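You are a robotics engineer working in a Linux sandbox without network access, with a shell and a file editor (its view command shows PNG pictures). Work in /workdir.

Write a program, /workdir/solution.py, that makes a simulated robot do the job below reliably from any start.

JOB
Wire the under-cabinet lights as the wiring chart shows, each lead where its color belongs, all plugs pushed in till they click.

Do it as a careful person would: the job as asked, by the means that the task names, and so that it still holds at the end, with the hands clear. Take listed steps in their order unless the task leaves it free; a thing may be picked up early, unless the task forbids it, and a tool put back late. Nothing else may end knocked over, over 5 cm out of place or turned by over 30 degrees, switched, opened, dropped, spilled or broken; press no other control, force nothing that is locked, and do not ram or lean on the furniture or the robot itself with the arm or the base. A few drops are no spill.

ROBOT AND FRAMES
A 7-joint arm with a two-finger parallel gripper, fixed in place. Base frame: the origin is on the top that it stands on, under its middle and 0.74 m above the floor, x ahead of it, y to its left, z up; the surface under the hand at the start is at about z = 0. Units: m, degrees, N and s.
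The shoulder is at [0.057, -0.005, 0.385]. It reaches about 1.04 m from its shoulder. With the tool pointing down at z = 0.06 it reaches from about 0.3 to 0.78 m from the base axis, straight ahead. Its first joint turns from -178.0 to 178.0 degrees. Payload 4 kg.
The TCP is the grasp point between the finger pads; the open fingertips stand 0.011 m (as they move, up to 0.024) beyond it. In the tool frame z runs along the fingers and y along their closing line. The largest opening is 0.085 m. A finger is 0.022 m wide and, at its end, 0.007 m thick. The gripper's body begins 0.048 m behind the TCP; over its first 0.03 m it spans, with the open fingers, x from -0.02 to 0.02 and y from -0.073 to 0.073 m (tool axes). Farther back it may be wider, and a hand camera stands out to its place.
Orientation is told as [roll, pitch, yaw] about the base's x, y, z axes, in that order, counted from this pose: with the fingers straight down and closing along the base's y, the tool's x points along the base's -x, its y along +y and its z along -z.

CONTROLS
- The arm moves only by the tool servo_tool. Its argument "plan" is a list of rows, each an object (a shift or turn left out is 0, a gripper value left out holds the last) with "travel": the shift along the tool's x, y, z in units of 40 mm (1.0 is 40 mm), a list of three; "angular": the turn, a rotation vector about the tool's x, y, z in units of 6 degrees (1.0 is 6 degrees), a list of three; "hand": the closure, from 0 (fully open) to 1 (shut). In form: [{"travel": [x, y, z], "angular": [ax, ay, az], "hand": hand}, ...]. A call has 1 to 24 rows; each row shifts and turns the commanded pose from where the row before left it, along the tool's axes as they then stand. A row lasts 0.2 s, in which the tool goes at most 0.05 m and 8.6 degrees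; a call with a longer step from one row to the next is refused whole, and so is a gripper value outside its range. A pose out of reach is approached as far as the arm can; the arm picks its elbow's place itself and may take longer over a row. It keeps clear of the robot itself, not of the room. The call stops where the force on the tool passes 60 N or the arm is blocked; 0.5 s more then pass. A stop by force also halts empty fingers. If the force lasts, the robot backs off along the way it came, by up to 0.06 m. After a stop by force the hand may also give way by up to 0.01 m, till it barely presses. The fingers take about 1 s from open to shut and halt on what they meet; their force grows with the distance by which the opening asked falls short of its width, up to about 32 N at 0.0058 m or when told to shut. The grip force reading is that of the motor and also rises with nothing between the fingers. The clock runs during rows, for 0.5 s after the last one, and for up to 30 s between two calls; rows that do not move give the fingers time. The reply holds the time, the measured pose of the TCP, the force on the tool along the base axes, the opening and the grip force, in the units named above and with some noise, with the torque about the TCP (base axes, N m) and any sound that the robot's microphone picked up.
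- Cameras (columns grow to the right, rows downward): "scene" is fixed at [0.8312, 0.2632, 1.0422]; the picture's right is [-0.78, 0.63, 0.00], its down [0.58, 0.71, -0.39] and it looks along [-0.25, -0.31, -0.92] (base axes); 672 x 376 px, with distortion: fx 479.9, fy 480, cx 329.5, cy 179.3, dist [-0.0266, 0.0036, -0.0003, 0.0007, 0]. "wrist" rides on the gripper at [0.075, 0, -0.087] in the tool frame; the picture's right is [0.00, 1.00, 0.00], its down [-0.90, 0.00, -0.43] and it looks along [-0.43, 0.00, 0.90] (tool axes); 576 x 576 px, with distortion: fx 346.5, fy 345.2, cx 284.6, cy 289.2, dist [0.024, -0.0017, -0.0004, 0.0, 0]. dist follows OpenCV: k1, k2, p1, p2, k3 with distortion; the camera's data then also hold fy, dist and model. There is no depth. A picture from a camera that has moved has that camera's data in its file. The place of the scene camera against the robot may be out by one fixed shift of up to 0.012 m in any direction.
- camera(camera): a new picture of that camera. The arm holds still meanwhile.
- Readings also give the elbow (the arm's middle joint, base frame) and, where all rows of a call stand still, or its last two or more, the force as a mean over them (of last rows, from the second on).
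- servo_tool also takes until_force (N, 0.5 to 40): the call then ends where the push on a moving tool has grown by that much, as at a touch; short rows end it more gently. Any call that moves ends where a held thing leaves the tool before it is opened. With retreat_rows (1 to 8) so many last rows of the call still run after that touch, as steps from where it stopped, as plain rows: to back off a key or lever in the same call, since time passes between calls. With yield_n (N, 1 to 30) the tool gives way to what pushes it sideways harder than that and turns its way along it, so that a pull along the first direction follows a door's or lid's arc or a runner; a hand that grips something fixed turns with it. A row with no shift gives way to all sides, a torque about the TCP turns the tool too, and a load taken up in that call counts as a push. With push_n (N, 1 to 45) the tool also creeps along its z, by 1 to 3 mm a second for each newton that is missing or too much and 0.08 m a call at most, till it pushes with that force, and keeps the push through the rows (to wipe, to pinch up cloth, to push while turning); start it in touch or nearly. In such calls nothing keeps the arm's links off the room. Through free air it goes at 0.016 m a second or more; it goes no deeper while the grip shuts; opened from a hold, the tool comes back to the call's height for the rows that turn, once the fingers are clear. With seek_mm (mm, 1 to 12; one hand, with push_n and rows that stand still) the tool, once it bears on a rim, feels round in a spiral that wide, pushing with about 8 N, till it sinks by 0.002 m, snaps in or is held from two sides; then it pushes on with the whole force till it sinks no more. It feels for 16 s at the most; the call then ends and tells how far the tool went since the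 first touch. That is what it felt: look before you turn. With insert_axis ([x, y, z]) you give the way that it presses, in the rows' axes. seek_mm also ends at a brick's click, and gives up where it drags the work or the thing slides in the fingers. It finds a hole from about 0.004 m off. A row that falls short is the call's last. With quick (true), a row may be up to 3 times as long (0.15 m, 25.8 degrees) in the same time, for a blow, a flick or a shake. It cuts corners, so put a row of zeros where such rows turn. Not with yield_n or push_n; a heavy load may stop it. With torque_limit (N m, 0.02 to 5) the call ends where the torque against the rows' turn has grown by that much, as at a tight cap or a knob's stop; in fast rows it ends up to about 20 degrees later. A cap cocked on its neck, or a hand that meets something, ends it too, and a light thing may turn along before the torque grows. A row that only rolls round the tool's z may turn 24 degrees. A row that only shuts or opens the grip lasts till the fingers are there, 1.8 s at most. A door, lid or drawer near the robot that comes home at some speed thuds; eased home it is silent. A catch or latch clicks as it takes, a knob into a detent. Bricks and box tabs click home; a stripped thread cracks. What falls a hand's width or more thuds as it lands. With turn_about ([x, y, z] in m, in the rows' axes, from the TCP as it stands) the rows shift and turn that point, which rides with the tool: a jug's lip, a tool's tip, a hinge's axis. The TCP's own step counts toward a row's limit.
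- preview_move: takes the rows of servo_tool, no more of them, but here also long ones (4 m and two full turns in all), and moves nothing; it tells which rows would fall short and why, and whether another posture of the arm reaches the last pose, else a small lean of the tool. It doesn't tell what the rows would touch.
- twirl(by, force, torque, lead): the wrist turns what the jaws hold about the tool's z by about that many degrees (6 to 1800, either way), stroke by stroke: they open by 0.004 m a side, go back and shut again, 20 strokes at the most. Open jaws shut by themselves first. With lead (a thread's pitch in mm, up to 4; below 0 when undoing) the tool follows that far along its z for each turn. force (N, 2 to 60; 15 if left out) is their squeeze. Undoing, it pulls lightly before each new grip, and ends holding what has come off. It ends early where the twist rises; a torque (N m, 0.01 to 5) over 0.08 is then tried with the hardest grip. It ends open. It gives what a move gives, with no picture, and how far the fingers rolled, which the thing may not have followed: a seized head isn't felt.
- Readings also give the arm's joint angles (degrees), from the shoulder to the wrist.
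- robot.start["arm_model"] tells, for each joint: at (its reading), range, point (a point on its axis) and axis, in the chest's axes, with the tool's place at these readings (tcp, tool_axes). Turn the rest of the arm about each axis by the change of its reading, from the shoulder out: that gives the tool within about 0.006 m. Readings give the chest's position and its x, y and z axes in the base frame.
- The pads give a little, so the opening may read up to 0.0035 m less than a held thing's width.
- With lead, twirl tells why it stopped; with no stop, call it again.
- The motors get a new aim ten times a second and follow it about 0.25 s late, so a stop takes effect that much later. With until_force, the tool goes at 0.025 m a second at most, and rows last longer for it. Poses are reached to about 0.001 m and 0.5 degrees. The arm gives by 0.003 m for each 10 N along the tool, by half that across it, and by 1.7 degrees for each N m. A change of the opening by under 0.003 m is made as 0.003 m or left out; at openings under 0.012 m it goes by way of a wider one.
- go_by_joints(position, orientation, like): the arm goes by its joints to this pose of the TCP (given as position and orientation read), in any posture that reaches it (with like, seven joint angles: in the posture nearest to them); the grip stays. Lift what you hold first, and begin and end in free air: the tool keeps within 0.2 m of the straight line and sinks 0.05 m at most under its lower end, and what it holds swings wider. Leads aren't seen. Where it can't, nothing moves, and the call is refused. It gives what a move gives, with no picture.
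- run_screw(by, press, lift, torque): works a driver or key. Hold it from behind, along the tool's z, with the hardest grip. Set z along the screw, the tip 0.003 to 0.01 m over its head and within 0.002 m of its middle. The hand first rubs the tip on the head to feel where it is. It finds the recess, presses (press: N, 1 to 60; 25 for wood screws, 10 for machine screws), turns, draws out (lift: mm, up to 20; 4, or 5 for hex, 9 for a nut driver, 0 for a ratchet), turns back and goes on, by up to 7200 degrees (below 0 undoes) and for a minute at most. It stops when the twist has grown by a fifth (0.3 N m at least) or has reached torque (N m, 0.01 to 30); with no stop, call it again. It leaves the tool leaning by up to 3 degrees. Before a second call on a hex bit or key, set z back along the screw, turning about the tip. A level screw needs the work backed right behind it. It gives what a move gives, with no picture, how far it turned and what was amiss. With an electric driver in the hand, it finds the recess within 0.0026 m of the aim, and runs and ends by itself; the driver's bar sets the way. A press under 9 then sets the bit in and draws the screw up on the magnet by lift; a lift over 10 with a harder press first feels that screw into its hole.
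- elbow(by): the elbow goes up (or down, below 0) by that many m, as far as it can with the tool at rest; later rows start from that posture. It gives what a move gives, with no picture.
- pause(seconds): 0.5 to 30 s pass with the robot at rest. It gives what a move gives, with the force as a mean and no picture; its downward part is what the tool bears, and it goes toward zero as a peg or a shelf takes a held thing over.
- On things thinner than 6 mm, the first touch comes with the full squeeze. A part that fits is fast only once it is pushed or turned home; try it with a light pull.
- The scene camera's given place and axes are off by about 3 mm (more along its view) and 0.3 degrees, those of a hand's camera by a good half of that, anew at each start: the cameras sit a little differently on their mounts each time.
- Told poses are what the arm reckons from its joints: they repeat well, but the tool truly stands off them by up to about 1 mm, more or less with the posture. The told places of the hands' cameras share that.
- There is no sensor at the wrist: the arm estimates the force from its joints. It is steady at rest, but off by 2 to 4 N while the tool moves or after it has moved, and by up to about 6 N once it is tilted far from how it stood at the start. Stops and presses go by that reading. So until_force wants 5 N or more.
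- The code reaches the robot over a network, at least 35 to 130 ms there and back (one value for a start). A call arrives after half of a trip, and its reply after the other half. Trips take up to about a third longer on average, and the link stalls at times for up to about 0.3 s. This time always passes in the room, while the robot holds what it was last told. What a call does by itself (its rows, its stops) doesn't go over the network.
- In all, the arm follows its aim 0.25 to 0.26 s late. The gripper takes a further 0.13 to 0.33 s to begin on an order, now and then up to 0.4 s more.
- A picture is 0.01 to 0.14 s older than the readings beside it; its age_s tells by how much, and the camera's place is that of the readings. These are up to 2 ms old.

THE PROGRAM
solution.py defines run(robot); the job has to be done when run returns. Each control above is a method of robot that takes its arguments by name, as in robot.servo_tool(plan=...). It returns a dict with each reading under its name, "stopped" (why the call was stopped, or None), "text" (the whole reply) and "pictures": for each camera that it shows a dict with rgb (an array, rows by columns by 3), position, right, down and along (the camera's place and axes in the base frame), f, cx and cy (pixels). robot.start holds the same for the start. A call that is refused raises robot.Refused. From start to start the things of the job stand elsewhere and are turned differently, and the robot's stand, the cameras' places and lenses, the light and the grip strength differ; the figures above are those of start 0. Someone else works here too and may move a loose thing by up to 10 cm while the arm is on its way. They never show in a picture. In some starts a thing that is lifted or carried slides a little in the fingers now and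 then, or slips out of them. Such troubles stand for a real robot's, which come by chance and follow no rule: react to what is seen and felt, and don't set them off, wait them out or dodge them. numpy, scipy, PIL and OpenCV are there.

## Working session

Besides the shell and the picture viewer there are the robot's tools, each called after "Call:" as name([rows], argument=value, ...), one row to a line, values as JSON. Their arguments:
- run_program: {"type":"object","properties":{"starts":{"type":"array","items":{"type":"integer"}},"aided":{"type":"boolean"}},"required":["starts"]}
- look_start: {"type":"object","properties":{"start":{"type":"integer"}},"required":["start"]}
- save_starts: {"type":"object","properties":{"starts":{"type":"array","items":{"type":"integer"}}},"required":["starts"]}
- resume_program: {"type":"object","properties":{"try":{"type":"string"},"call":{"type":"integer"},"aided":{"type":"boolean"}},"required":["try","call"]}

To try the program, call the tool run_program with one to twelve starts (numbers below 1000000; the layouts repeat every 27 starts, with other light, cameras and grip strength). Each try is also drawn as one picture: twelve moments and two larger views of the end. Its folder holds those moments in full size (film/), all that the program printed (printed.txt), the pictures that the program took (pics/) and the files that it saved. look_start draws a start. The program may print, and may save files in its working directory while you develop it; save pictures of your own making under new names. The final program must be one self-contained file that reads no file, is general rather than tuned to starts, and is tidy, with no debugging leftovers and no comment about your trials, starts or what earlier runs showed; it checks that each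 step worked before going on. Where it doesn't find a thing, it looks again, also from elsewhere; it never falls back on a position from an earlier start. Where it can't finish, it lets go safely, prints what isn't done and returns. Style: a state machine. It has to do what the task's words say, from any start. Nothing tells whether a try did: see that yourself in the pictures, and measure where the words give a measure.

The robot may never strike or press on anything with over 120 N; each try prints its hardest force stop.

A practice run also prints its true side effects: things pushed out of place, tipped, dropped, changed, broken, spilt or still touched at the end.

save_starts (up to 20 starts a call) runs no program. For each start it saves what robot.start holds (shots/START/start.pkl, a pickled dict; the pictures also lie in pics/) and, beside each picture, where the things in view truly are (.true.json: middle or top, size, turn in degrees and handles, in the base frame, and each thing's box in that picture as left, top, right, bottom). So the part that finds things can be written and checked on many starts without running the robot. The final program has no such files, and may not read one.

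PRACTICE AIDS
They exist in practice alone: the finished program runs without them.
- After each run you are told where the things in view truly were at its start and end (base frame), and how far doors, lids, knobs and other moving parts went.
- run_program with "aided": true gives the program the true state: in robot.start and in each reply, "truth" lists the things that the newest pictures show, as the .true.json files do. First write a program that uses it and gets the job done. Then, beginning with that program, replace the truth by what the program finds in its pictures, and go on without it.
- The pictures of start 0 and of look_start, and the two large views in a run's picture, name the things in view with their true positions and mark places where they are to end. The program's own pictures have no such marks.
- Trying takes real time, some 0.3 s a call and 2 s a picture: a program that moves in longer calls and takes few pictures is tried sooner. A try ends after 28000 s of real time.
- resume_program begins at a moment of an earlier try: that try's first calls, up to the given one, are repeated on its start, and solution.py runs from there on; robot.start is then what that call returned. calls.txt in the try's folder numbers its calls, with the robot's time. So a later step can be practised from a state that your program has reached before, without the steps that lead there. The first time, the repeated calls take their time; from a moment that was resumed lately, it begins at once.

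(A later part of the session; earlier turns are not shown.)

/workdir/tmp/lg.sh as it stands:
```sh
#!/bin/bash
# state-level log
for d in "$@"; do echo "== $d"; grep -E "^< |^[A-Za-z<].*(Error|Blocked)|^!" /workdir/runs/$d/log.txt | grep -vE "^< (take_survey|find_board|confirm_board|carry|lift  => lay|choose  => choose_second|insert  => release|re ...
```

```bash
cd /workdir && tmp/lg.sh 025_start34 025_start51
```

```text
== 025_start34
< calibrate [-1.6 0. 3.5 0.9 3.6 0.6] => take_survey
< choose yellow [347.5 76.2 8. ] yaw -7 rise -0 sc 81 -> None => inspect
< inspect yellow [348.7 77.2 6.5] yaw -10 rise -0 sc 85 -> None cost 0.48 op 25 low 1.6 at [347. 80.] => take
< take [-0.9 -0. 22.4] 0.1 op 13.9 => lift
< lay puck 1 spot [ 91. 317.] => insert
< choose_second_end yellow [ 94.3 327.5 8. ] yaw -62 rise -0 sc 87 -> splitter 1 bend 14 off [ 3. 10.] => inspect
< inspect yellow [ 94.5 328.4 6.5] yaw -62 rise 0 sc 90 -> splitter 1 cost 0.04 op 25 low 1.6 at [ 94. 327.] => take
< take [-1.1 0. 19.1] 0.1 op 13.3 => carry
< choose yellow [-6.9 43.4 8. ] yaw -82 rise 0 sc 64 -> splitter 1 => inspect
< inspect yellow [-6.9 43.4 8. ] yaw -82 rise 0 sc 64 -> splitter 1 cost 0.04 op 25 low 1.6 at [ 94. 327.] => take_survey
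< choose black [17.1 50.3 8. ] yaw 3 rise 0 sc 83 -> splitter 1 => inspect
< inspect black [17.1 50.3 8. ] yaw 3 rise 0 sc 83 -> splitter 1 cost 0.04 op 25 low 1.6 at [ 94. 327.] => take_survey
< choose black [-317.6 71.1 8. ] yaw -177 rise -0 sc 79 -> splitter 1 => inspect
< inspect black [-319.2 71.5 6.5] yaw -176 rise 0 sc 85 -> splitter 1 cost 0.10 op 25 low 1.6 at [-315. 71.] => take
< take [-1.2 0. 20.1] 7.1 op 12.9 => lift
< lay driver OUT spot [-130. 286.] => insert
< choose_second_end black [-124.9 289.1 8. ] yaw -46 rise -0 sc 79 -> dimmer IN bend 44 off [5. 3.] => inspect
< inspect black [-124.3 288.9 6.5] yaw -45 rise 0 sc 83 -> dimmer IN cost 0.00 op 25 low 1.6 at [-125. 288.] => take
< take [-2. 0. 19.1] -0.1 op 12.9 => carry
< choose blue [ 13.9 103.2 8. ] yaw 16 rise 0 sc 81 -> dimmer IN => inspect
< inspect blue [ 13.9 102.8 6.5] yaw 17 rise -0 sc 89 -> dimmer IN cost 0.28 op 25 low 1.6 at [ 12. 103.] => take
< take [-1.9 -0. 25.1] -0.1 op 12.9 => lift
< lift => put_down
! put_down Blocked('the arm fell short')
< recover => put_down
< put_down => take_survey
< check [None, -0.8, -1.0, -1.1] => take_survey
< choose_second_end yellow [-111.7 164.4 8. ] yaw 179 rise 0 sc 85 -> puck 1 bend -77 off [-90. -0.] => unplug
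< unplug => lift
< lay puck 1 spot [ 91. 317.] => insert
< choose_second_end yellow [ 55. 319.9 8. ] yaw -83 rise -0 sc 84 -> splitter 1 bend 3 off [-36. 3.] => inspect
< inspect yellow [ 53.9 320.3 6.5] yaw -83 rise 0 sc 91 -> splitter 1 cost 0.04 op 25 low 1.6 at [ 54. 319.] => take
< take [-0.7 0. 19.3] -0.0 op 12.9 => carry
< choose yellow [ 24.1 101.9 8. ] yaw 162 rise -0 sc 84 -> splitter 1 => inspect
< inspect yellow [ 22.7 102.5 6.5] yaw 165 rise -0 sc 90 -> splitter 1 cost 1.08 op 25 low 1.6 at [ 29. 104.] => take
< take [-0.9 0. 21.5] 14.0 op 12.9 => lift
< lift => put_down
< put_down => take_survey
< choose yellow [401.7 186.1 8. ] yaw -9 rise -0 sc 87 -> splitter 1 => inspect
< inspect yellow [403.2 187.3 6.5] yaw -10 rise -0 sc 84 -> splitter 1 cost 0.75 op 25 low 1.6 at [397. 186.] => take
< take [-1.6 -0. 22.5] 13.9 op 13.3 => lift
< lay splitter 2 spot [389. 237.] => insert
< check [-1.5, -1.9, None, 0.7, -3.0] => take_survey
< choose_second_end yellow [17. 54.1 8. ] yaw 117 rise -0 sc 81 -> puck 1 bend -153 off [-372. -183.] => unplug
< unplug => lift
< lay puck 1 spot [ 91. 317.] => insert
< insert => level
< level => withdraw
< withdraw => put_down
< put_down => take_survey
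< choose_second_end yellow [375.7 225.4 8. ] yaw -18 rise -0 sc 83 -> puck 2 bend 58 off [386. 123.] => unplug
< unplug => lift
< lay splitter 2 spot [389. 237.] => insert
< choose_second_end yellow [377.7 222. 8. ] yaw -17 rise -0 sc 85 -> puck 2 bend 59 off [-12. -15.] => inspect
< inspect yellow [379.4 224. 6.5] yaw -19 rise -0 sc 86 -> puck 2 cost 0.75 op 25 low 1.6 at [373. 222.] => take
< take [-1.3 0. 21.7] 13.8 op 12.9 => carry
< choose yellow [-64.6 62.5 8. ] yaw 40 rise -0 sc 86 -> puck 2 => inspect
< inspect yellow [-63.9 62.1 7.1] yaw 41 rise -3 sc 87 -> puck 2 cost 0.95 op 25 low 1.6 at [-70. 67.] => take
< take [-0.7 0. 21.7] 21.1 op 13.3 => lift
< lay splitter 3 spot [403. 260.] => insert
< choose_second_end yellow [399.4 191.1 8. ] yaw -14 rise -0 sc 86 -> puck 3 bend 80 off [ -4. -69.] => inspect
< inspect yellow [401.1 192.6 6.5] yaw -15 rise -0 sc 84 -> puck 3 cost 0.94 op 25 low 1.6 at [392. 190.] => take
< take [-2.1 0. 23.5] 20.8 op 13.3 => carry
< choose red [ -0.3 239.9 8. ] yaw -13 rise 0 sc 86 -> puck 3 => inspect
< inspect red [ 0.1 240.9 6.5] yaw -13 rise 0 sc 84 -> puck 3 cost 0.00 op 25 low 1.6 at [ -1. 241.] => take
< take [-1.3 -0. 19. ] -0.0 op 13.3 => lift
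< lay dimmer OUT spot [ 54. 301.] => insert
< choose_second_end red [ 33.1 318.5 8. ] yaw -57 rise -0 sc 85 -> splitter IN bend 43 off [-21. 17.] => inspect
< inspect red [ 32.7 319.4 6.5] yaw -58 rise -0 sc 90 -> splitter IN cost 0.00 op 25 low 1.6 at [ 32. 318.] => take
< take [-1.4 0. 18.5] -0.2 op 12.9 => carry
< choose blue [ 4.9 156.8 8. ] yaw 27 rise 0 sc 82 -> splitter IN => inspect
< inspect blue [ 5.5 157.3 6.6] yaw 27 rise -1 sc 92 -> splitter IN cost 0.14 op 25 low 1.6 at [ 4. 158.] => take
< take [-0.2 -0. 18.6] -0.0 op 12.9 => lift
< lay sensor OUT spot [-50. 280.] => insert
< choose_second_end blue [-50.8 282.6 8. ] yaw -43 rise -0 sc 82 -> dimmer SENSOR bend 51 off [-1. 3.] => inspect
< inspect blue [-50.3 283.2 6.5] yaw -43 rise -0 sc 89 -> dimmer SENSOR cost 0.00 op 25 low 1.6 at [-51. 282.] => take
< take [-1.4 -0. 18.9] 0.0 op 12.9 => carry
< choose yellow [ 65.5 207.4 8. ] yaw 162 rise 0 sc 85 -> dimmer SENSOR => inspect
< inspect yellow [ 64.2 208. 6.5] yaw 162 rise -0 sc 89 -> dimmer SENSOR cost 0.04 op 25 low 1.6 at [ 66. 208.] => take
< take [-1. -0. 18.8] 0.1 op 12.9 => lift
< lay puck 1 spot [175. 280.] => insert
< choose_second_end yellow [166.4 282.5 8. ] yaw -41 rise -0 sc 85 -> splitter 1 bend 31 off [-8. 3.] => inspect
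< inspect yellow [167.1 284.2 6.6] yaw -42 rise -1 sc 91 -> splitter 1 cost 0.04 op 25 low 1.6 at [166. 283.] => take
< take [-1.5 -0. 18.3] 0.1 op 12.9 => carry
< check [-1.2, -1.4, -3.0, 1.2, -3.3, -4.0, -2.0, -2.5, -1.3, -1.3, -3.0, -2.7] => finish
< finish => None
== 025_start51
< calibrate [-0.5 -1.6 -0.4 0.1 5.3 1.8] => take_survey
< choose yellow [94.8 31. 8. ] yaw -175 rise -0 sc 78 -> None => inspect
< inspect yellow [93.2 30.7 6.5] yaw -176 rise -0 sc 82 -> None => take_survey
< choose black [-336.4 45. 8. ] yaw -177 rise -0 sc 81 -> None => inspect
< inspect black [-337.2 45.4 6.5] yaw -177 rise 0 sc 90 -> None cost 0.76 op 25 low 1.3 at [-333. 48.] => take
< take [-0.8 0. 23.4] 7.1 op 13.4 => lift
< lay dimmer IN spot [-294. 301.] => insert
< choose_second_end black [-284.7 313. 8. ] yaw -124 rise -0 sc 78 -> driver OUT bend -24 off [10. 12.] => inspect
< inspect black [-285.1 313.8 6.5] yaw -125 rise -0 sc 81 -> driver OUT cost 0.32 op 25 low 1.3 at [-283. 311.] => take
< take [-1.3 0. 20.6] 7.0 op 12.8 => carry
< choose yellow [94. 30.4 8. ] yaw -178 rise 0 sc 78 -> driver OUT => tow
< tow cost 1.01 op 0 low 4.0 at [141. 25.] => take_survey
< choose yellow [40.7 63. 8. ] yaw -176 rise 0 sc 80 -> driver OUT => inspect
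< inspect yellow [39.9 63.7 6.5] yaw -175 rise 0 sc 83 -> driver OUT cost 0.00 op 25 low 1.3 at [41. 64.] => take
< take [-2.4 0. 19.9] -0.2 op 13.1 => lift
< lay splitter 1 spot [-83. 260.] => insert
< choose_second_end yellow [-79.1 259.7 8. ] yaw -146 rise 0 sc 80 -> puck 1 bend -66 off [ 4. -0.] => inspect
< inspect yellow [-79.4 260.6 6.6] yaw -146 rise -1 sc 87 -> puck 1 cost 0.00 op 25 low 1.3 at [-78. 260.] => take
< take [-1.1 -0. 18.8] 0.3 op 13.1 => carry
< choose yellow [86. 82.9 8. ] yaw 178 rise -0 sc 86 -> puck 1 => inspect
< inspect yellow [84.3 83.6 6.5] yaw 179 rise 0 sc 84 -> puck 1 cost 0.85 op 25 low 1.3 at [86. 84.] => take
< take [-0.8 0. 19.3] 0.1 op 12.8 => lift
< lift => put_down
< put_down => take_survey
< choose blue [-37.1 83.5 8. ] yaw 4 rise -0 sc 84 -> puck 1 => inspect
< inspect blue [-36.3 83.4 6.5] yaw 3 rise -0 sc 90 -> puck 1 cost 0.11 op 25 low 1.3 at [-40. 84.] => take
< take [-1.7 0. 20.8] 7.0 op 13.1 => lift
< lay dimmer SENSOR spot [-275. 291.] => insert
< check [-1.1, -0.8, None, -0.6, -1.1] => take_survey
< choose_second_end blue [-271.7 295.7 8. ] yaw -134 rise -0 sc 86 -> sensor OUT bend -30 off [3. 4.] => unplug
< unplug => lift
< lay dimmer SENSOR spot [-211. 317.] => insert
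< choose_second_end blue [-207.9 328.7 8. ] yaw -115 rise -0 sc 84 -> sensor OUT bend -11 off [ 3. 11.] => inspect
< inspect blue [-208.5 329.7 6.7] yaw -115 rise -1 sc 91 -> sensor OUT cost 0.11 op 25 low 1.3 at [-207. 327.] => take
< take [-1. 0. 19.6] 6.9 op 13.1 => carry
< choose_second_end yellow [195.1 96.8 8. ] yaw 37 rise -0 sc 82 -> splitter 1 bend 99 off None => unplug
< unplug => lift
< lay splitter 1 spot [-83. 260.] => insert
< insert => level
< level => withdraw
< withdraw => put_down
< put_down => take_survey
< choose yellow [127.1 125.4 8. ] yaw 176 rise -0 sc 84 -> splitter 1 => inspect
< inspect yellow [127.3 126.3 6.5] yaw 178 rise 0 sc 85 -> splitter 1 cost 1.69 op 25 low 1.3 at [129. 126.] => take
< take [-2.3 -0. 21.1] -0.0 op 13.1 => lift
< lay puck 2 spot [ 6. 185.] => insert
< insert => level
< level => withdraw
< withdraw => put_down
< put_down => take_survey
< choose yellow [206.3 69.9 8. ] yaw 90 rise 0 sc 79 -> puck 2 => inspect
< inspect yellow [206.4 70.7 8.3] yaw 90 rise -10 sc 89 -> puck 2 cost 0.16 op 25 low 1.3 at [206. 69.] => take
< take [-1.6 0. 18. ] 0.3 op 13.1 => carry
< choose_second_end yellow [206.4 70.7 8.3] yaw 90 rise -10 sc 89 -> splitter 2 bend 121 off None => take_survey
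< choose_second_end => unplug
< unplug => lift
< lay puck 2 spot [ 0. 175.] => insert
< choose_second_end yellow [ 20.5 132.6 8. ] yaw 174 rise -0 sc 82 -> splitter 2 bend -100 off [ 20. -42.] => inspect
< inspect yellow [ 18.6 133.2 6.5] yaw 175 rise -0 sc 85 -> splitter 2 cost 0.00 op 25 low 1.3 at [ 20. 133.] => take
< take [-1.5 -0. 18.6] 0.1 op 13.1 => carry
< choose red [-28.5 154.6 8. ] yaw 12 rise 0 sc 84 -> splitter 2 => inspect
< inspect red [-29.2 154.7 6.5] yaw 12 rise -0 sc 82 -> splitter 2 cost 0.00 op 25 low 1.3 at [-31. 155.] => take
< take [-1. 0. 19.6] 0.2 op 13.1 => lift
< lay splitter IN spot [-105. 274.] => insert
< choose_second_end red [-104.7 266.8 8. ] yaw -146 rise 0 sc 82 -> dimmer OUT bend -46 off [-0. -7.] => inspect
< inspect red [-105.2 267.6 6.5] yaw -146 rise -0 sc 86 -> dimmer OUT cost 0.00 op 25 low 1.3 at [-104. 267.] => take
< take [-1.3 -0. 18.8] 0.1 op 12.8 => carry
< choose yellow [ 28.4 224.3 8. ] yaw 170 rise -0 sc 82 -> dimmer OUT => inspect
< inspect yellow [ 28.5 224.1 8.7] yaw 172 rise -13 sc 89 -> dimmer OUT cost 0.00 op 25 low 1.3 at [ 26. 224.] => take
< take [-1. 0. 19.2] -0.2 op 13.1 => lift
< lay splitter 1 spot [-92. 253.] => insert
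< choose_second_end yellow [-71.6 238.1 8. ] yaw -156 rise 0 sc 87 -> puck 1 bend -88 off [ 21. -15.] => inspect
< inspect yellow [-72.7 239.1 6.7] yaw -155 rise -1 sc 86 -> puck 1 cost 0.00 op 25 low 1.3 at [-72. 239.] => take
< take [-1.3 -0. 18.7] 0.3 op 12.8 => carry
< choose yellow [-32.9 316.2 8. ] yaw -166 rise 0 sc 84 -> puck 1 => inspect
< inspect yellow [-33.2 317.5 6.5] yaw -164 rise -0 sc 85 -> puck 1 cost 1.00 op 25 low 1.3 at [-32. 317.] => take
< take [-2.1 0. 19.1] -0.2 op 12.8 => lift
< lay puck 3 spot [120. 203.] => insert
< choose_second_end yellow [162.8 196.5 8. ] yaw -178 rise -0 sc 85 -> splitter 3 bend -94 off [43. -7.] => inspect
< inspect yellow [161.5 197. 6.5] yaw -179 rise -0 sc 83 -> splitter 3 cost 0.00 op 25 low 1.3 at [163. 197.] => take
< take [-1.9 -0. 19.2] -0.1 op 12.8 => carry
< check [-1.2, -0.8, -0.9, -0.8, -3.2, -3.1, -2.4, -2.5, -2.8, -3.3, -3.1, -3.4] => finish
< finish => None
```

```bash
cd /workdir && tmp/lg.sh 025_start32 025_start43; cat tmp/sv.py; cat tmp/hv.py; cat tmp/iv.py
```

```text
== 025_start32
< calibrate [ 1. 1.1 -0.7 0.1 -6.2 -0.1] => take_survey
< choose red [49.5 35.5 8. ] yaw 7 rise 0 sc 85 -> None => inspect
< inspect red [48.9 36.8 6.5] yaw 8 rise -0 sc 80 -> None cost 0.00 op 25 low 2.0 at [47. 37.] => take
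< take [-1.6 0. 18.1] -0.3 op 13.2 => lift
< lay splitter IN spot [-95. 280.] => insert
< choose_second_end red [-69.1 296.1 8. ] yaw -133 rise -0 sc 78 -> dimmer OUT bend -33 off [26. 16.] => inspect
< inspect red [-70.3 298. 6.5] yaw -133 rise 0 sc 75 -> dimmer OUT cost 0.00 op 25 low 2.0 at [-69. 297.] => take
< take [-2.4 -0. 19.4] -0.3 op 13.2 => carry
< choose yellow [95.5 61. 8. ] yaw -179 rise -0 sc 82 -> dimmer OUT => inspect
< inspect yellow [94.1 62.6 6.5] yaw 179 rise -0 sc 86 -> dimmer OUT cost 0.10 op 25 low 2.0 at [98. 63.] => take
< take [-0.8 -0. 20.5] 7.2 op 12.9 => lift
< lay splitter 1 spot [-55. 280.] => insert
< choose_second_end yellow [-40.3 282.1 8. ] yaw -146 rise 0 sc 81 -> puck 1 bend -66 off [15. 2.] => inspect
< inspect yellow [-41.4 284.7 6.5] yaw -144 rise -0 sc 81 -> puck 1 cost 0.00 op 25 low 2.0 at [-40. 284.] => take
< take [-1.4 0. 19.1] -0.1 op 13.2 => carry
< choose yellow [ 16. 130.6 8. ] yaw -45 rise -0 sc 75 -> puck 1 => inspect
< inspect yellow [ 16. 130.6 8. ] yaw -45 rise -0 sc 75 -> puck 1 cost 0.00 op 25 low 2.0 at [-40. 284.] => take_survey
< choose blue [-324.1 98.7 8. ] yaw -176 rise -0 sc 84 -> puck 1 => inspect
< inspect blue [-325.9 100.8 6.5] yaw -176 rise 0 sc 93 -> puck 1 cost 0.14 op 25 low 2.0 at [-322. 100.] => take
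< take [-1.2 0. 20.8] 6.6 op 12.9 => lift
< lay dimmer SENSOR spot [-295. 280.] => insert
< choose_second_end blue [-282.7 280.9 8. ] yaw -141 rise -0 sc 85 -> sensor OUT bend -41 off [12. 1.] => inspect
< inspect blue [-283.7 282.5 6.5] yaw -141 rise -0 sc 90 -> sensor OUT cost 0.14 op 25 low 2.0 at [-281. 280.] => take
< take [-2.4 0. 21.3] 6.9 op 12.9 => carry
< choose yellow [ 63.4 141. 8. ] yaw 21 rise -0 sc 75 -> sensor OUT => inspect
< inspect yellow [ 63.4 141. 8. ] yaw 21 rise -0 sc 75 -> sensor OUT cost 0.14 op 25 low 2.0 at [-281. 280.] => take_survey
< choose yellow [ 17.3 132.9 8. ] yaw -41 rise -0 sc 79 -> sensor OUT => inspect
< inspect yellow [ 17.3 132.9 8. ] yaw -41 rise -0 sc 79 -> sensor OUT cost 0.14 op 25 low 2.0 at [-281. 280.] => take_survey
< choose yellow [ 62.7 141.4 8. ] yaw 19 rise -0 sc 74 -> sensor OUT => inspect
< inspect yellow [ 62.7 141.4 8. ] yaw 19 rise -0 sc 74 -> sensor OUT cost 0.14 op 25 low 2.0 at [-281. 280.] => take_survey
< choose yellow [ -3.6 125.3 8. ] yaw 139 rise 0 sc 72 -> sensor OUT => inspect
< inspect yellow [-18.7 134.1 6.5] yaw 178 rise 0 sc 87 -> sensor OUT cost 1.53 op 25 low 2.0 at [-17. 134.] => take
< take [-0.8 0. 20.5] 0.2 op 13.2 => lift
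< lay puck 2 spot [ 86. 267.] => insert
< choose_second_end yellow [ 81.8 254.2 8. ] yaw -151 rise -0 sc 85 -> splitter 2 bend -67 off [ -4. -13.] => inspect
< inspect yellow [ 79.4 256.6 6.5] yaw -151 rise -0 sc 80 -> splitter 2 cost 0.00 op 25 low 2.0 at [ 81. 256.] => take
< take [-2. -0. 18.7] 0.0 op 13.2 => carry
< choose yellow [ 7.2 129.5 8. ] yaw 149 rise -0 sc 75 -> splitter 2 => inspect
< inspect yellow [ 7.2 129.5 8. ] yaw 149 rise -0 sc 75 -> splitter 2 cost 0.00 op 25 low 2.0 at [ 81. 256.] => take_survey
< choose yellow [ 4.8 127.4 8. ] yaw 145 rise -0 sc 72 -> splitter 2 => inspect
< inspect yellow [ 4.8 127.4 8. ] yaw 145 rise -0 sc 72 -> splitter 2 cost 0.00 op 25 low 2.0 at [ 81. 256.] => take_survey
< choose black [-128.3 106.7 8. ] yaw 64 rise -0 sc 82 -> splitter 2 => inspect
< inspect black [-129. 107.7 6.5] yaw 65 rise 0 sc 84 -> splitter 2 cost 1.93 op 19 low 2.0 at [-134. 110.] => take
< take [-1.9 -0. 23.6] 6.9 op 13.7 => lift
< lay dimmer IN spot [-335. 280.] => insert
< choose_second_end black [-346. 257.1 8. ] yaw -141 rise -0 sc 83 -> driver OUT bend -37 off [-11. -23.] => inspect
< inspect black [-346.1 258. 6.5] yaw -141 rise -0 sc 87 -> driver OUT cost 0.35 op 25 low 2.0 at [-343. 255.] => take
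< take [-0.9 0. 20.2] 6.8 op 13.2 => carry
< choose yellow [ 6.1 128.3 8. ] yaw 148 rise -0 sc 71 -> driver OUT => tow
! tow Blocked("stopped in row 4: the force on the tool changed by as much as was asked; the commanded pose now lies on the row's line, as far along as the tool got")
< recover => take_survey
< choose yellow [ 38.2 203.2 8. ] yaw 178 rise -0 sc 85 -> driver OUT => inspect
< inspect yellow [ 35.7 205.5 6.5] yaw 178 rise -0 sc 90 -> driver OUT cost 0.64 op 25 low 2.0 at [ 37. 206.] => take
< take [-1.8 -0. 18.7] 0.0 op 13.2 => lift
< lay puck 3 spot [135. 221.] => insert
< choose_second_end yellow [149.2 208.8 8. ] yaw -161 rise -0 sc 86 -> splitter 3 bend -77 off [ 14. -12.] => inspect
< inspect yellow [147.5 211.8 6.5] yaw -161 rise -0 sc 83 -> splitter 3 cost 0.00 op 25 low 2.0 at [149. 211.] => take
< take [-0.6 0. 20.2] -0.0 op 12.9 => carry
< check [-2.4, -2.8, -2.3, -3.6, -1.5, -1.0, -3.7, -3.8, -2.2, -2.0, -4.0, -3.9] => finish
< finish => None
== 025_start43
< calibrate [-1.3 -0.9 -1.7 0.9 5.9 2.3] => take_survey
< choose black [-30.5 62.4 8. ] yaw -4 rise -0 sc 82 -> None => inspect
< inspect black [-29.6 61. 6.5] yaw -3 rise 0 sc 81 -> None cost 0.04 op 25 low 1.2 at [-31. 61.] => take
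< take [-1.6 0. 18.6] -0.1 op 13.2 => lift
< lay driver OUT spot [-92. 260.] => insert
< choose_second_end black [-120.5 257.8 8. ] yaw -20 rise -0 sc 79 -> dimmer IN bend 70 off [-29. -2.] => inspect
< inspect black [-120.4 256.8 6.5] yaw -18 rise -0 sc 83 -> dimmer IN cost 0.00 op 25 low 1.2 at [-122. 256.] => take
< take [-2.3 0. 19.3] -0.2 op 12.9 => carry
< choose blue [-85.5 14.6 8. ] yaw 15 rise -0 sc 82 -> dimmer IN => inspect
< inspect blue [-84.6 12.8 6.6] yaw 15 rise -1 sc 91 -> dimmer IN => take_survey
< choose blue [-412.2 55.2 8. ] yaw 180 rise -0 sc 82 -> dimmer IN => inspect
< inspect blue [-413.7 53.6 6.9] yaw -180 rise -2 sc 90 -> dimmer IN => take_survey
< choose yellow [310. 74.9 8. ] yaw 20 rise -0 sc 84 -> dimmer IN => inspect
< inspect yellow [311.3 74.3 6.5] yaw 18 rise -0 sc 83 -> dimmer IN cost 0.00 op 25 low 1.2 at [310. 75.] => take
< take [-0.7 0. 18.8] 0.1 op 13.2 => lift
< lay splitter 1 spot [-125. 221.] => insert
< choose_second_end yellow [-56.8 197.2 8. ] yaw 165 rise -0 sc 84 -> puck 1 bend -119 off [ 68. -24.] => inspect
< inspect yellow [-58.1 196.3 6.5] yaw 166 rise -0 sc 91 -> puck 1 cost 0.00 op 25 low 1.2 at [-57. 197.] => take
< take [-1.1 0. 18.7] 0.3 op 12.9 => carry
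< choose yellow [ -0.1 119. 8. ] yaw -77 rise -0 sc 76 -> puck 1 => inspect
< inspect yellow [ -0.1 119. 8. ] yaw -77 rise -0 sc 76 -> puck 1 cost 0.00 op 25 low 1.2 at [-57. 197.] => take_survey
< choose yellow [ -0.2 120. 8. ] yaw -82 rise 0 sc 72 -> puck 1 => inspect
< inspect yellow [ -0.2 120. 8. ] yaw -82 rise 0 sc 72 -> puck 1 cost 0.00 op 25 low 1.2 at [-57. 197.] => take_survey
< choose blue [-85.5 14. 8. ] yaw 14 rise -0 sc 81 -> puck 1 => tow
< tow cost 0.83 op 16 low -0.3 at [-186. 48.] => take_survey
< choose blue [-90.4 53.2 8. ] yaw 28 rise -0 sc 84 -> puck 1 => inspect
< inspect blue [-89.6 52.2 6.6] yaw 28 rise -1 sc 92 -> puck 1 cost 0.00 op 25 low 1.2 at [-91. 53.] => take
< take [-1.7 0. 19.9] -0.3 op 13.2 => lift
< lay sensor OUT spot [-70. 291.] => insert
< choose_second_end blue [-74.9 302.1 8. ] yaw -52 rise -0 sc 83 -> dimmer SENSOR bend 42 off [-5. 11.] => inspect
< inspect blue [-74.8 301. 6.5] yaw -52 rise 0 sc 89 -> dimmer SENSOR cost 0.10 op 25 low 1.2 at [-77. 298.] => take
< take [-1.4 0. 19.5] 7.1 op 12.9 => carry
< choose red [-314.6 138.8 8. ] yaw -179 rise 0 sc 89 -> dimmer SENSOR => inspect
< inspect red [-315.2 137.9 6.8] yaw -177 rise 2 sc 89 -> dimmer SENSOR cost 0.40 op 25 low 1.2 at [-308. 137.] => take
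< take [-1.7 0. 22.3] 14.2 op 13.2 => lift
< lay dimmer OUT spot [-46. 328.] => insert
< choose_second_end red [ 4.2 330. 8. ] yaw -93 rise -0 sc 84 -> splitter IN bend 1 off [50. 2.] => inspect
< inspect red [ 3.8 329.3 7.7] yaw -93 rise -7 sc 89 -> splitter IN cost 0.24 op 25 low 1.3 at [ 4. 328.] => take
< take [-1.5 -0. 17.3] 7.1 op 13.2 => carry
< choose yellow [-24.1 229.7 8. ] yaw -168 rise 0 sc 83 -> splitter IN => inspect
< inspect yellow [-24.3 229.7 6.5] yaw -167 rise 0 sc 90 -> splitter IN cost 0.10 op 25 low 1.2 at [-20. 229.] => take
< take [-2.3 0. 21. ] 6.8 op 13.2 => lift
< lay puck 2 spot [ 35. 221.] => insert
< choose_second_end yellow [ 45.4 208.3 8. ] yaw -163 rise 0 sc 82 -> splitter 2 bend -79 off [ 11. -13.] => inspect
< inspect yellow [ 44.3 207.9 6.5] yaw -163 rise -0 sc 87 -> splitter 2 cost 0.00 op 25 low 1.2 at [ 46. 207.] => take
< take [-1. -0. 18.6] 0.0 op 12.9 => carry
< choose yellow [ -8.7 117.9 8. ] yaw -75 rise 0 sc 71 -> splitter 2 => inspect
< inspect yellow [ -8.7 117.9 8. ] yaw -75 rise 0 sc 71 -> splitter 2 cost 0.00 op 25 low 1.2 at [ 46. 207.] => take_survey
< choose yellow [ -5.7 124.5 8. ] yaw -68 rise 0 sc 77 -> splitter 2 => inspect
< inspect yellow [ -5.7 124.5 8. ] yaw -68 rise 0 sc 77 -> splitter 2 cost 0.00 op 25 low 1.2 at [ 46. 207.] => take_survey
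< choose yellow [ 31.6 308.3 8. ] yaw -170 rise -0 sc 83 -> splitter 2 => inspect
< inspect yellow [ 31.1 307.4 6.5] yaw -170 rise -0 sc 90 -> splitter 2 cost 0.10 op 25 low 1.2 at [ 35. 307.] => take
< take [-1.3 0. 20.7] 7.3 op 13.2 => lift
< lay splitter 3 spot [375. 280.] => insert
< choose_second_end yellow [352.6 293.8 8. ] yaw -45 rise -0 sc 86 -> puck 3 bend 35 off [-22. 14.] => inspect
< inspect yellow [352.9 293.8 6.5] yaw -45 rise -0 sc 92 -> puck 3 cost 0.10 op 25 low 1.2 at [350. 291.] => take
< take [-1.2 0. 19.9] 7.2 op 12.9 => carry
< check [-1.5, -1.1, -2.0, -2.8, -1.3, -0.9, -1.3, -2.1, -0.6, -2.6, -2.8, -3.7] => finish
< finish => None
# surveys of a run, rectified: RUN first last [u0 u1] 
exec(open('/workdir/tmp/lib.py').read())
R=Run(sys.argv[1]); a,b=int(sys.argv[2]),int(sys.argv[3])
ur=(float(sys.argv[4]),float(sys.argv[5])) if len(sys.argv)>5 else (-0.5,0.5)
res=(ur[1]-ur[0])/ (620 if ur[1]-ur[0]>0.6 else 400)
ims=[];k=0;p0=0
for name,n,npic,st in R.states:
    if name=='take_survey' and npic>p0:
        if a<=k<b:
            Ls=[View(R.pics[i],R.mount) for i in range(p0,npic)]
            u,nn=np.meshgrid(np.arange(ur[0],ur[1],res),np.arange(-0.04,0.31,res))
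            P=R.B.to_base(np.dstack([u,nn,0*u+0.006]))
            d=np.array([np.linalg.norm((P-L.origin)[...,:2],axis=-1)+(L.project(P)[...,1]>CLEAR_ROWS)+(L.project(P)[...,1]<0) for L in Ls]).argmin(0)
            S=np.array([L.sample(L.rgb,P) for L in Ls]); im=np.take_along_axis(S,d[None,...,None],0)[0].copy()
            cv2.putText(im,f'{k} call{n}',(3,im.shape[0]-4),0,0.45,(0,0,0),1); ims.append(im)
        k+=1
    p0=npic
print(k,'surveys')
save(ims,2 if ur[1]-ur[0]>0.6 else 3)
# in-hand pairs: RUN first last ; after grip (red channel edges) vs before insertion
exec(open('/workdir/tmp/lib.py').read())
R=Run(sys.argv[1]); a,b=int(sys.argv[2]),int(sys.argv[3]); ims=[]; k=0
ins=[(n,st) for name,n,npic,st in R.states if name=='insert']; prevseat=0
res=[]
for i,(name,n,npic,st) in enumerate(R.states):
    if name=='insert': res.append('ok' if len(st['seated'])>len(R.states[i-1][3]['seated']) else 'FAIL')
for h0,h1 in zip(R.hand,R.hand[1:]):
    if h1[0]!='insert' or h0[0]=='insert': continue
    if a<=k<b:
        for h in (h0,h1):
            L=R.look(h[1]); exp=Hold(**h[2]).plug(h[3],tool_pose(L)); zoom=2
            im=cv2.resize(np.ascontiguousarray(L.rgb[275:410,247:322]),None,fx=zoom,fy=zoom,interpolation=cv2.INTER_CUBIC)
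            for part in (BODY,BOOT,rod((0.013,0.00275),(0.013+PIN_LENGTHS[exp.colour],0.00275))):
                p=((L.project(exp.place(part))-[247,275]+0.5)*zoom-0.5)
                cv2.polylines(im,[cv2.convexHull((p*8).astype(np.int32))],True,(255,0,255),1,cv2.LINE_AA,3)
            cv2.putText(im,f'{k} {h[0]} {res[k] if h is h1 else ""}',(2,12),0,0.42,(255,255,255),1); cv2.putText(im,f"d{Hold(**h[2]).depth*1000:.1f} l{h[2]['lean']:.0f} o{h[4]*1000:.1f}",(2,26),0,0.42,(255,255,255),1)
            ims.append(im)
    k+=1
print(k,res)
save(ims,8)
# inspect overlays: RUN k k k (index of inspect states)
exec(open('/workdir/tmp/lib.py').read())
R=Run(sys.argv[1]); ks=list(map(int,sys.argv[2:])); ims=[];k=0;prev=None
for name,n,npic,st in R.states:
    if name=='inspect':
        if k in ks:
            Ls=[R.look(npic-2),R.look(npic-1)]; exp=Plug(**prev['end']['plug'])
            t=time.time(); p=locate_plug(Ls,R.B,exp); print(k,'call',n,None if p is None else (R.B.to_local(p.centre)*1000,round(p.score,2)),round(time.time()-t,1))
            if p is None: p=fit_plug(Ls,exp,(0.006,0.006,0.006,15.0,8.0)); print('   ',R.B.to_local(p.centre)*1000,p.score)
            for L in Ls: ims.append(overlay(L,p,zoom=2,half=72))
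        k+=1
    prev=st
save(ims,4)
```

```bash
cd /workdir && python tmp/hv.py 025_start51 5 13 && cp tmp/a.png tmp/b.png; grep -n -A22 "^> unplug" runs/025_start51/log.txt | sed -n 24,75p | cut -c1-210
```

```text
18 ['FAIL', 'FAIL', 'FAIL', 'FAIL', 'FAIL', 'FAIL', 'FAIL', 'FAIL', 'FAIL', 'FAIL', 'FAIL', 'FAIL', 'FAIL', 'FAIL', 'FAIL', 'FAIL', 'FAIL', 'FAIL']
--
393:> unplug
394-    call 243 go_by_joints 0 {} t 543.1 pos [0.288, 0.4041, 0.1599] F [0.9, 0.5, 0.5] op 0.024 j [60, 39, 0, 102, 1, 39, -61]  
395-    call 244 servo_tool 3 {} t 544.3 pos [0.2873, 0.4038, 0.1004] F [0.3, 0.3, 0.5] op 0.024 j [60, 46, -1, 103, 0, 31, -61]  
396-    call 245 servo_tool 2 {} t 545.4 pos [0.2871, 0.4048, 0.0692] F [0.0, 2.2, -0.8] op 0.024 j [60, 50, -1, 103, 0, 27, -61]  
397-    call 246 servo_tool 9 {'until_force': 8.0} t 547.8 pos [0.2869, 0.4042, 0.0505] F [0.9, 1.2, 0.3] op 0.024 j [60, 52, 0, 103, 0, 25, -61]  
398-    call 247 servo_tool 1 {} t 549.2 pos [0.2876, 0.4048, 0.0507] F [0.0, 0.6, 0.2] op 0.0128 j [60, 52, 0, 103, 0, 25, -61]  
399-    call 248 servo_tool 10 {} t 551.9 pos [0.3225, 0.4042, 0.0502] F [-2.2, 1.3, -0.5] op 0.0128 j [56, 53, -1, 99, 1, 28, -58] pop 
400-< unplug  => lift cpu 0.0
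401-> lift
402-    pic 67 call 249 
403-    call 250 servo_tool 21 {'until_force': 13.0} t 567.0 pos [0.3355, 0.4039, 0.4049] F [-0.4, 0.8, -2.3] op 0.0128 j [55, 25, -1, 74, 0, 80, -56]  
404-< lift  => lay cpu 0.0
405-> lay
406-    call 251 servo_tool 13 {} t 570.3 pos [0.481, 0.2544, 0.4036] F [-0.9, 1.6, -1.2] op 0.0128 j [32, 26, 3, 74, -1, 81, -30]  
407-    call 252 servo_tool 14 {} t 573.7 pos [0.3972, 0.4047, 0.2189] F [1.9, 0.0, 0.1] op 0.0128 j [50, 40, 1, 85, -1, 55, -50]  
408-    call 253 servo_tool 14 {} t 577.1 pos [0.317, 0.5228, 0.0502] F [1.2, 1.0, -1.4] op 0.0128 j [64, 61, 2, 76, -2, 43, -62]  
409-< lay splitter 1 spot [-83. 260.] => insert cpu 0.0
410-> insert
411-    pic 68 call 254 
412-    call 255 servo_tool 5 {} t 579.0 pos [0.3022, 0.5238, 0.0501] F [1.6, -0.8, -1.8] op 0.0128 j [66, 60, 2, 78, -2, 42, -63]  
413-    call 256 servo_tool 21 {'until_force': 25.0} t 583.5 pos [0.288, 0.5243, 0.05] F [-0.1, 1.2, -1.3] op 0.0128 j [69, 59, 4, 81, -2, 39, -66]  stopped in row 19: the force on the tool changed by as much a
414-< insert  => level cpu 0.0
415-> level
--
563:> unplug
564-    call 353 servo_tool 9 {} t 793.6 pos [0.2893, 0.6726, 0.0999] F [-0.9, -0.2, -1.9] op 0.024 j [68, 66, -6, 53, 2, 52, -71]  
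565-    call 354 servo_tool 2 {} t 794.8 pos [0.2888, 0.6785, 0.0678] F [0.6, 0.0, 0.1] op 0.024 j [68, 70, -5, 51, 2, 50, -71]  
566-    call 355 servo_tool 10 {'until_force': 8.0} t 797.6 pos [0.2895, 0.6813, 0.0507] F [-0.1, 0.7, 1.9] op 0.024 j [68, 72, -5, 50, 2, 49, -71]  
567-    call 356 servo_tool 1 {} t 799.0 pos [0.2895, 0.6812, 0.0509] F [-0.1, 0.5, 1.8] op 0.0131 j [68, 72, -5, 50, 2, 49, -71]  
568-    call 357 servo_tool 10 {} t 801.6 pos [0.3242, 0.6813, 0.0508] F [-1.4, 0.1, -0.7] op 0.0131 j [65, 74, -5, 45, 2, 52, -68] pop 
569-< unplug  => lift cpu 0.3
570-> lift
571-    pic 88 call 358 
572-    call 359 servo_tool 21 {'until_force': 13.0} t 817.1 pos [0.3362, 0.6803, 0.4063] F [-1.5, -1.5, -1.1] op 0.0128 j [64, 50, -8, 34, 2, 78, -68]  
573-< lift  => lay cpu 0.0
574-> lay
575-    call 360 servo_tool 20 {} t 821.7 pos [0.3294, 0.3528, 0.405] F [2.2, 1.7, -1.4] op 0.0128 j [41, 14, -9, 92, -5, 66, -48]  
576-    call 361 servo_tool 15 {} t 825.4 pos [0.334, 0.5426, 0.2144] F [0.1, 0.0, 0.2] op 0.0128 j [57, 44, -7, 78, 1, 48, -62]  
577-    call 362 servo_tool 14 {} t 828.8 pos [0.3218, 0.6818, 0.0507] F [-0.6, -0.7, -0.9] op 0.0128 j [66, 73, -4, 46, 0, 51, -68]  
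578-    call 363 servo_tool 2 {} t 829.9 pos [0.3187, 0.6807, 0.0498] F [1.3, 0.2, -0.7] op 0.0128 j [66, 73, -4, 46, 0, 52, -67]  
579-< lay puck 2 spot [  0. 175.] => insert cpu 0.0
580-> insert
581-    pic 89 call 364 
582-    call 365 servo_tool 5 {} t 831.6 pos [0.3045, 0.6809, 0.0504] F [1.7, 0.9, -1.1] op 0.0128 j [67, 72, -4, 48, 0, 51, -68]  
583-    call 366 servo_tool 21 {'until_force': 25.0} t 836.5 pos [0.2884, 0.6811, 0.0511] F [24.7, 7.5, -6.0] op 0.0128 j [70, 70, -2, 52, 1, 47, -72] snap 
584-    call 367 servo_tool 2 {} t 837.5 pos [0.2895, 0.6815, 0.0509] F [3.4, 1.9, -0.2] op 0.0128 j [69, 72, -4, 50, 0, 49, -70]  
585-< insert  => release cpu 0.0
```

View /workdir/tmp/b.png

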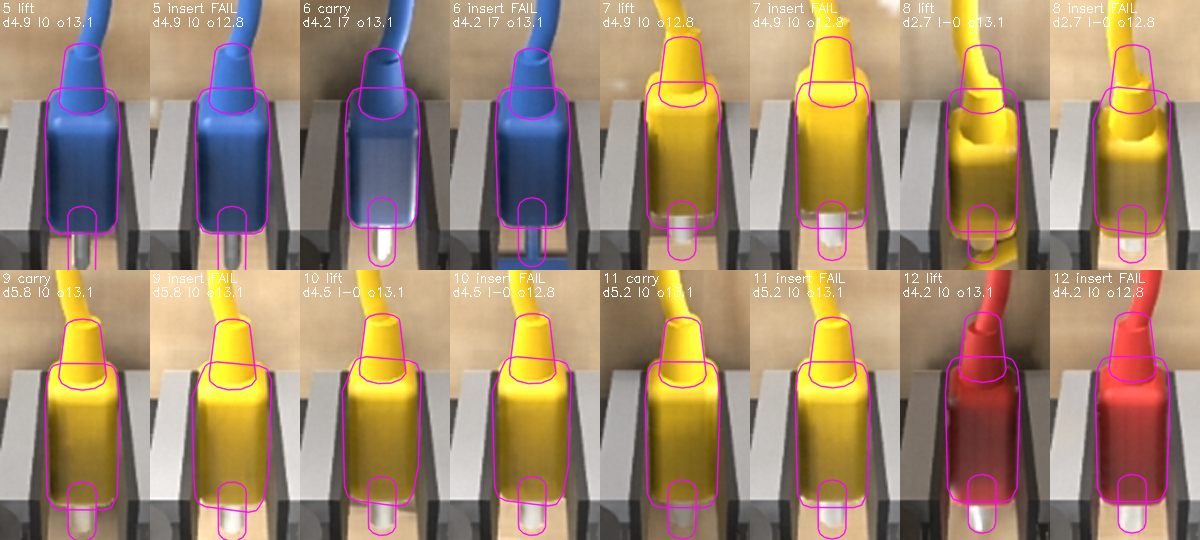

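```bash
cd /workdir && python tmp/sv.py 025_start43 6 8 -0.2 0.3 && cp tmp/a.png tmp/b.png && python tmp/sv.py 025_start32 4 13 -0.2 0.3; cat tmp/lib.py
```

```text
19 surveys
19 surveys
import pickle,time,json,glob,sys,os
exec(''.join(open(f).read() for f in sorted(glob.glob('/workdir/src/[a-f]_*.py'))))
np.set_printoptions(precision=4,suppress=True,linewidth=200)
def data(s):
    D=pickle.load(open(f'/workdir/data/{s}.pkl','rb')); D['B']=Board(*D['board']); return D
def rect(view,board,ur,nr,z,res):
    u,n=np.meshgrid(np.arange(ur[0],ur[1],res),np.arange(nr[0],nr[1],res))
    return view.sample(view.rgb,board.to_base(np.dstack([u,n,0*u+z])))
def save(ims,cols,name='tmp/a.png'):
    ims=list(ims); h=max(i.shape[0] for i in ims); w=max(i.shape[1] for i in ims)
    ims=[cv2.copyMakeBorder(np.ascontiguousarray(i),0,h-i.shape[0],0,w-i.shape[1],0) for i in ims]
    while len(ims)%cols: ims.append(ims[0]*0)
    cv2.imwrite('/workdir/'+name,np.vstack([np.hstack(ims[i:i+cols]) for i in range(0,len(ims),cols)])[...,::-1])
ALL=sorted(int(os.path.basename(f)[:-4]) for f in glob.glob('/workdir/data/*.pkl'))
class Run:
    def __init__(s,name):
        s.dir=glob.glob(f'/workdir/runs/*{name}')[-1]
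        D=pickle.load(open(s.dir+'/dev.pkl','rb')); s.pics=D['pics']; s.hand=D.get('hand')
        s.states=[(a,b,c,pickle.loads(d)) for a,b,c,d in D['states']]
        st=[x for x in s.states if x[0]=='calibrate'] or s.states
        s.B=Board(**st[-1][3]['board']); s.mount=st[-1][3]['mount']
    def look(s,i): return Look(s.pics[i],s.mount,s.B)
def overlay(look,plug,zoom=5,half=40,cover=False):
    c=np.round(look.project(plug.centre)).astype(int); 
    im=look.rgb if not cover else np.repeat((look.cover[plug.colour]*255).astype(np.uint8)[...,None],3,2)
    im=cv2.getRectSubPix(np.ascontiguousarray(im),(2*half+1,2*half+1),(float(c[0]),float(c[1])))
    im=cv2.resize(im,None,fx=zoom,fy=zoom,interpolation=cv2.INTER_CUBIC)
    for part in (BODY,BOOT,rod((0.013,0.00275),(0.013+PIN_LENGTHS[plug.colour],0.00275))):
        p=((look.project(plug.place(part))-c+half+0.5)*zoom-0.5)
        cv2.polylines(im,[cv2.convexHull((p*8).astype(np.int32))],True,(0,255,0),1,cv2.LINE_AA,3)
    return im
def tool_pose(look):
    """approximate tool pose from the told camera"""
    p=look.picture; r,d,a=(np.array(p[k]) for k in('right','down','along'))
    t=np.radians(CAMERA_TILT); A=np.array([-np.cos(t)*d-np.sin(t)*a,r,-np.sin(t)*d+np.cos(t)*a]).T
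    return np.array(p['position'])-A@CAMERA_SEAT,A
```

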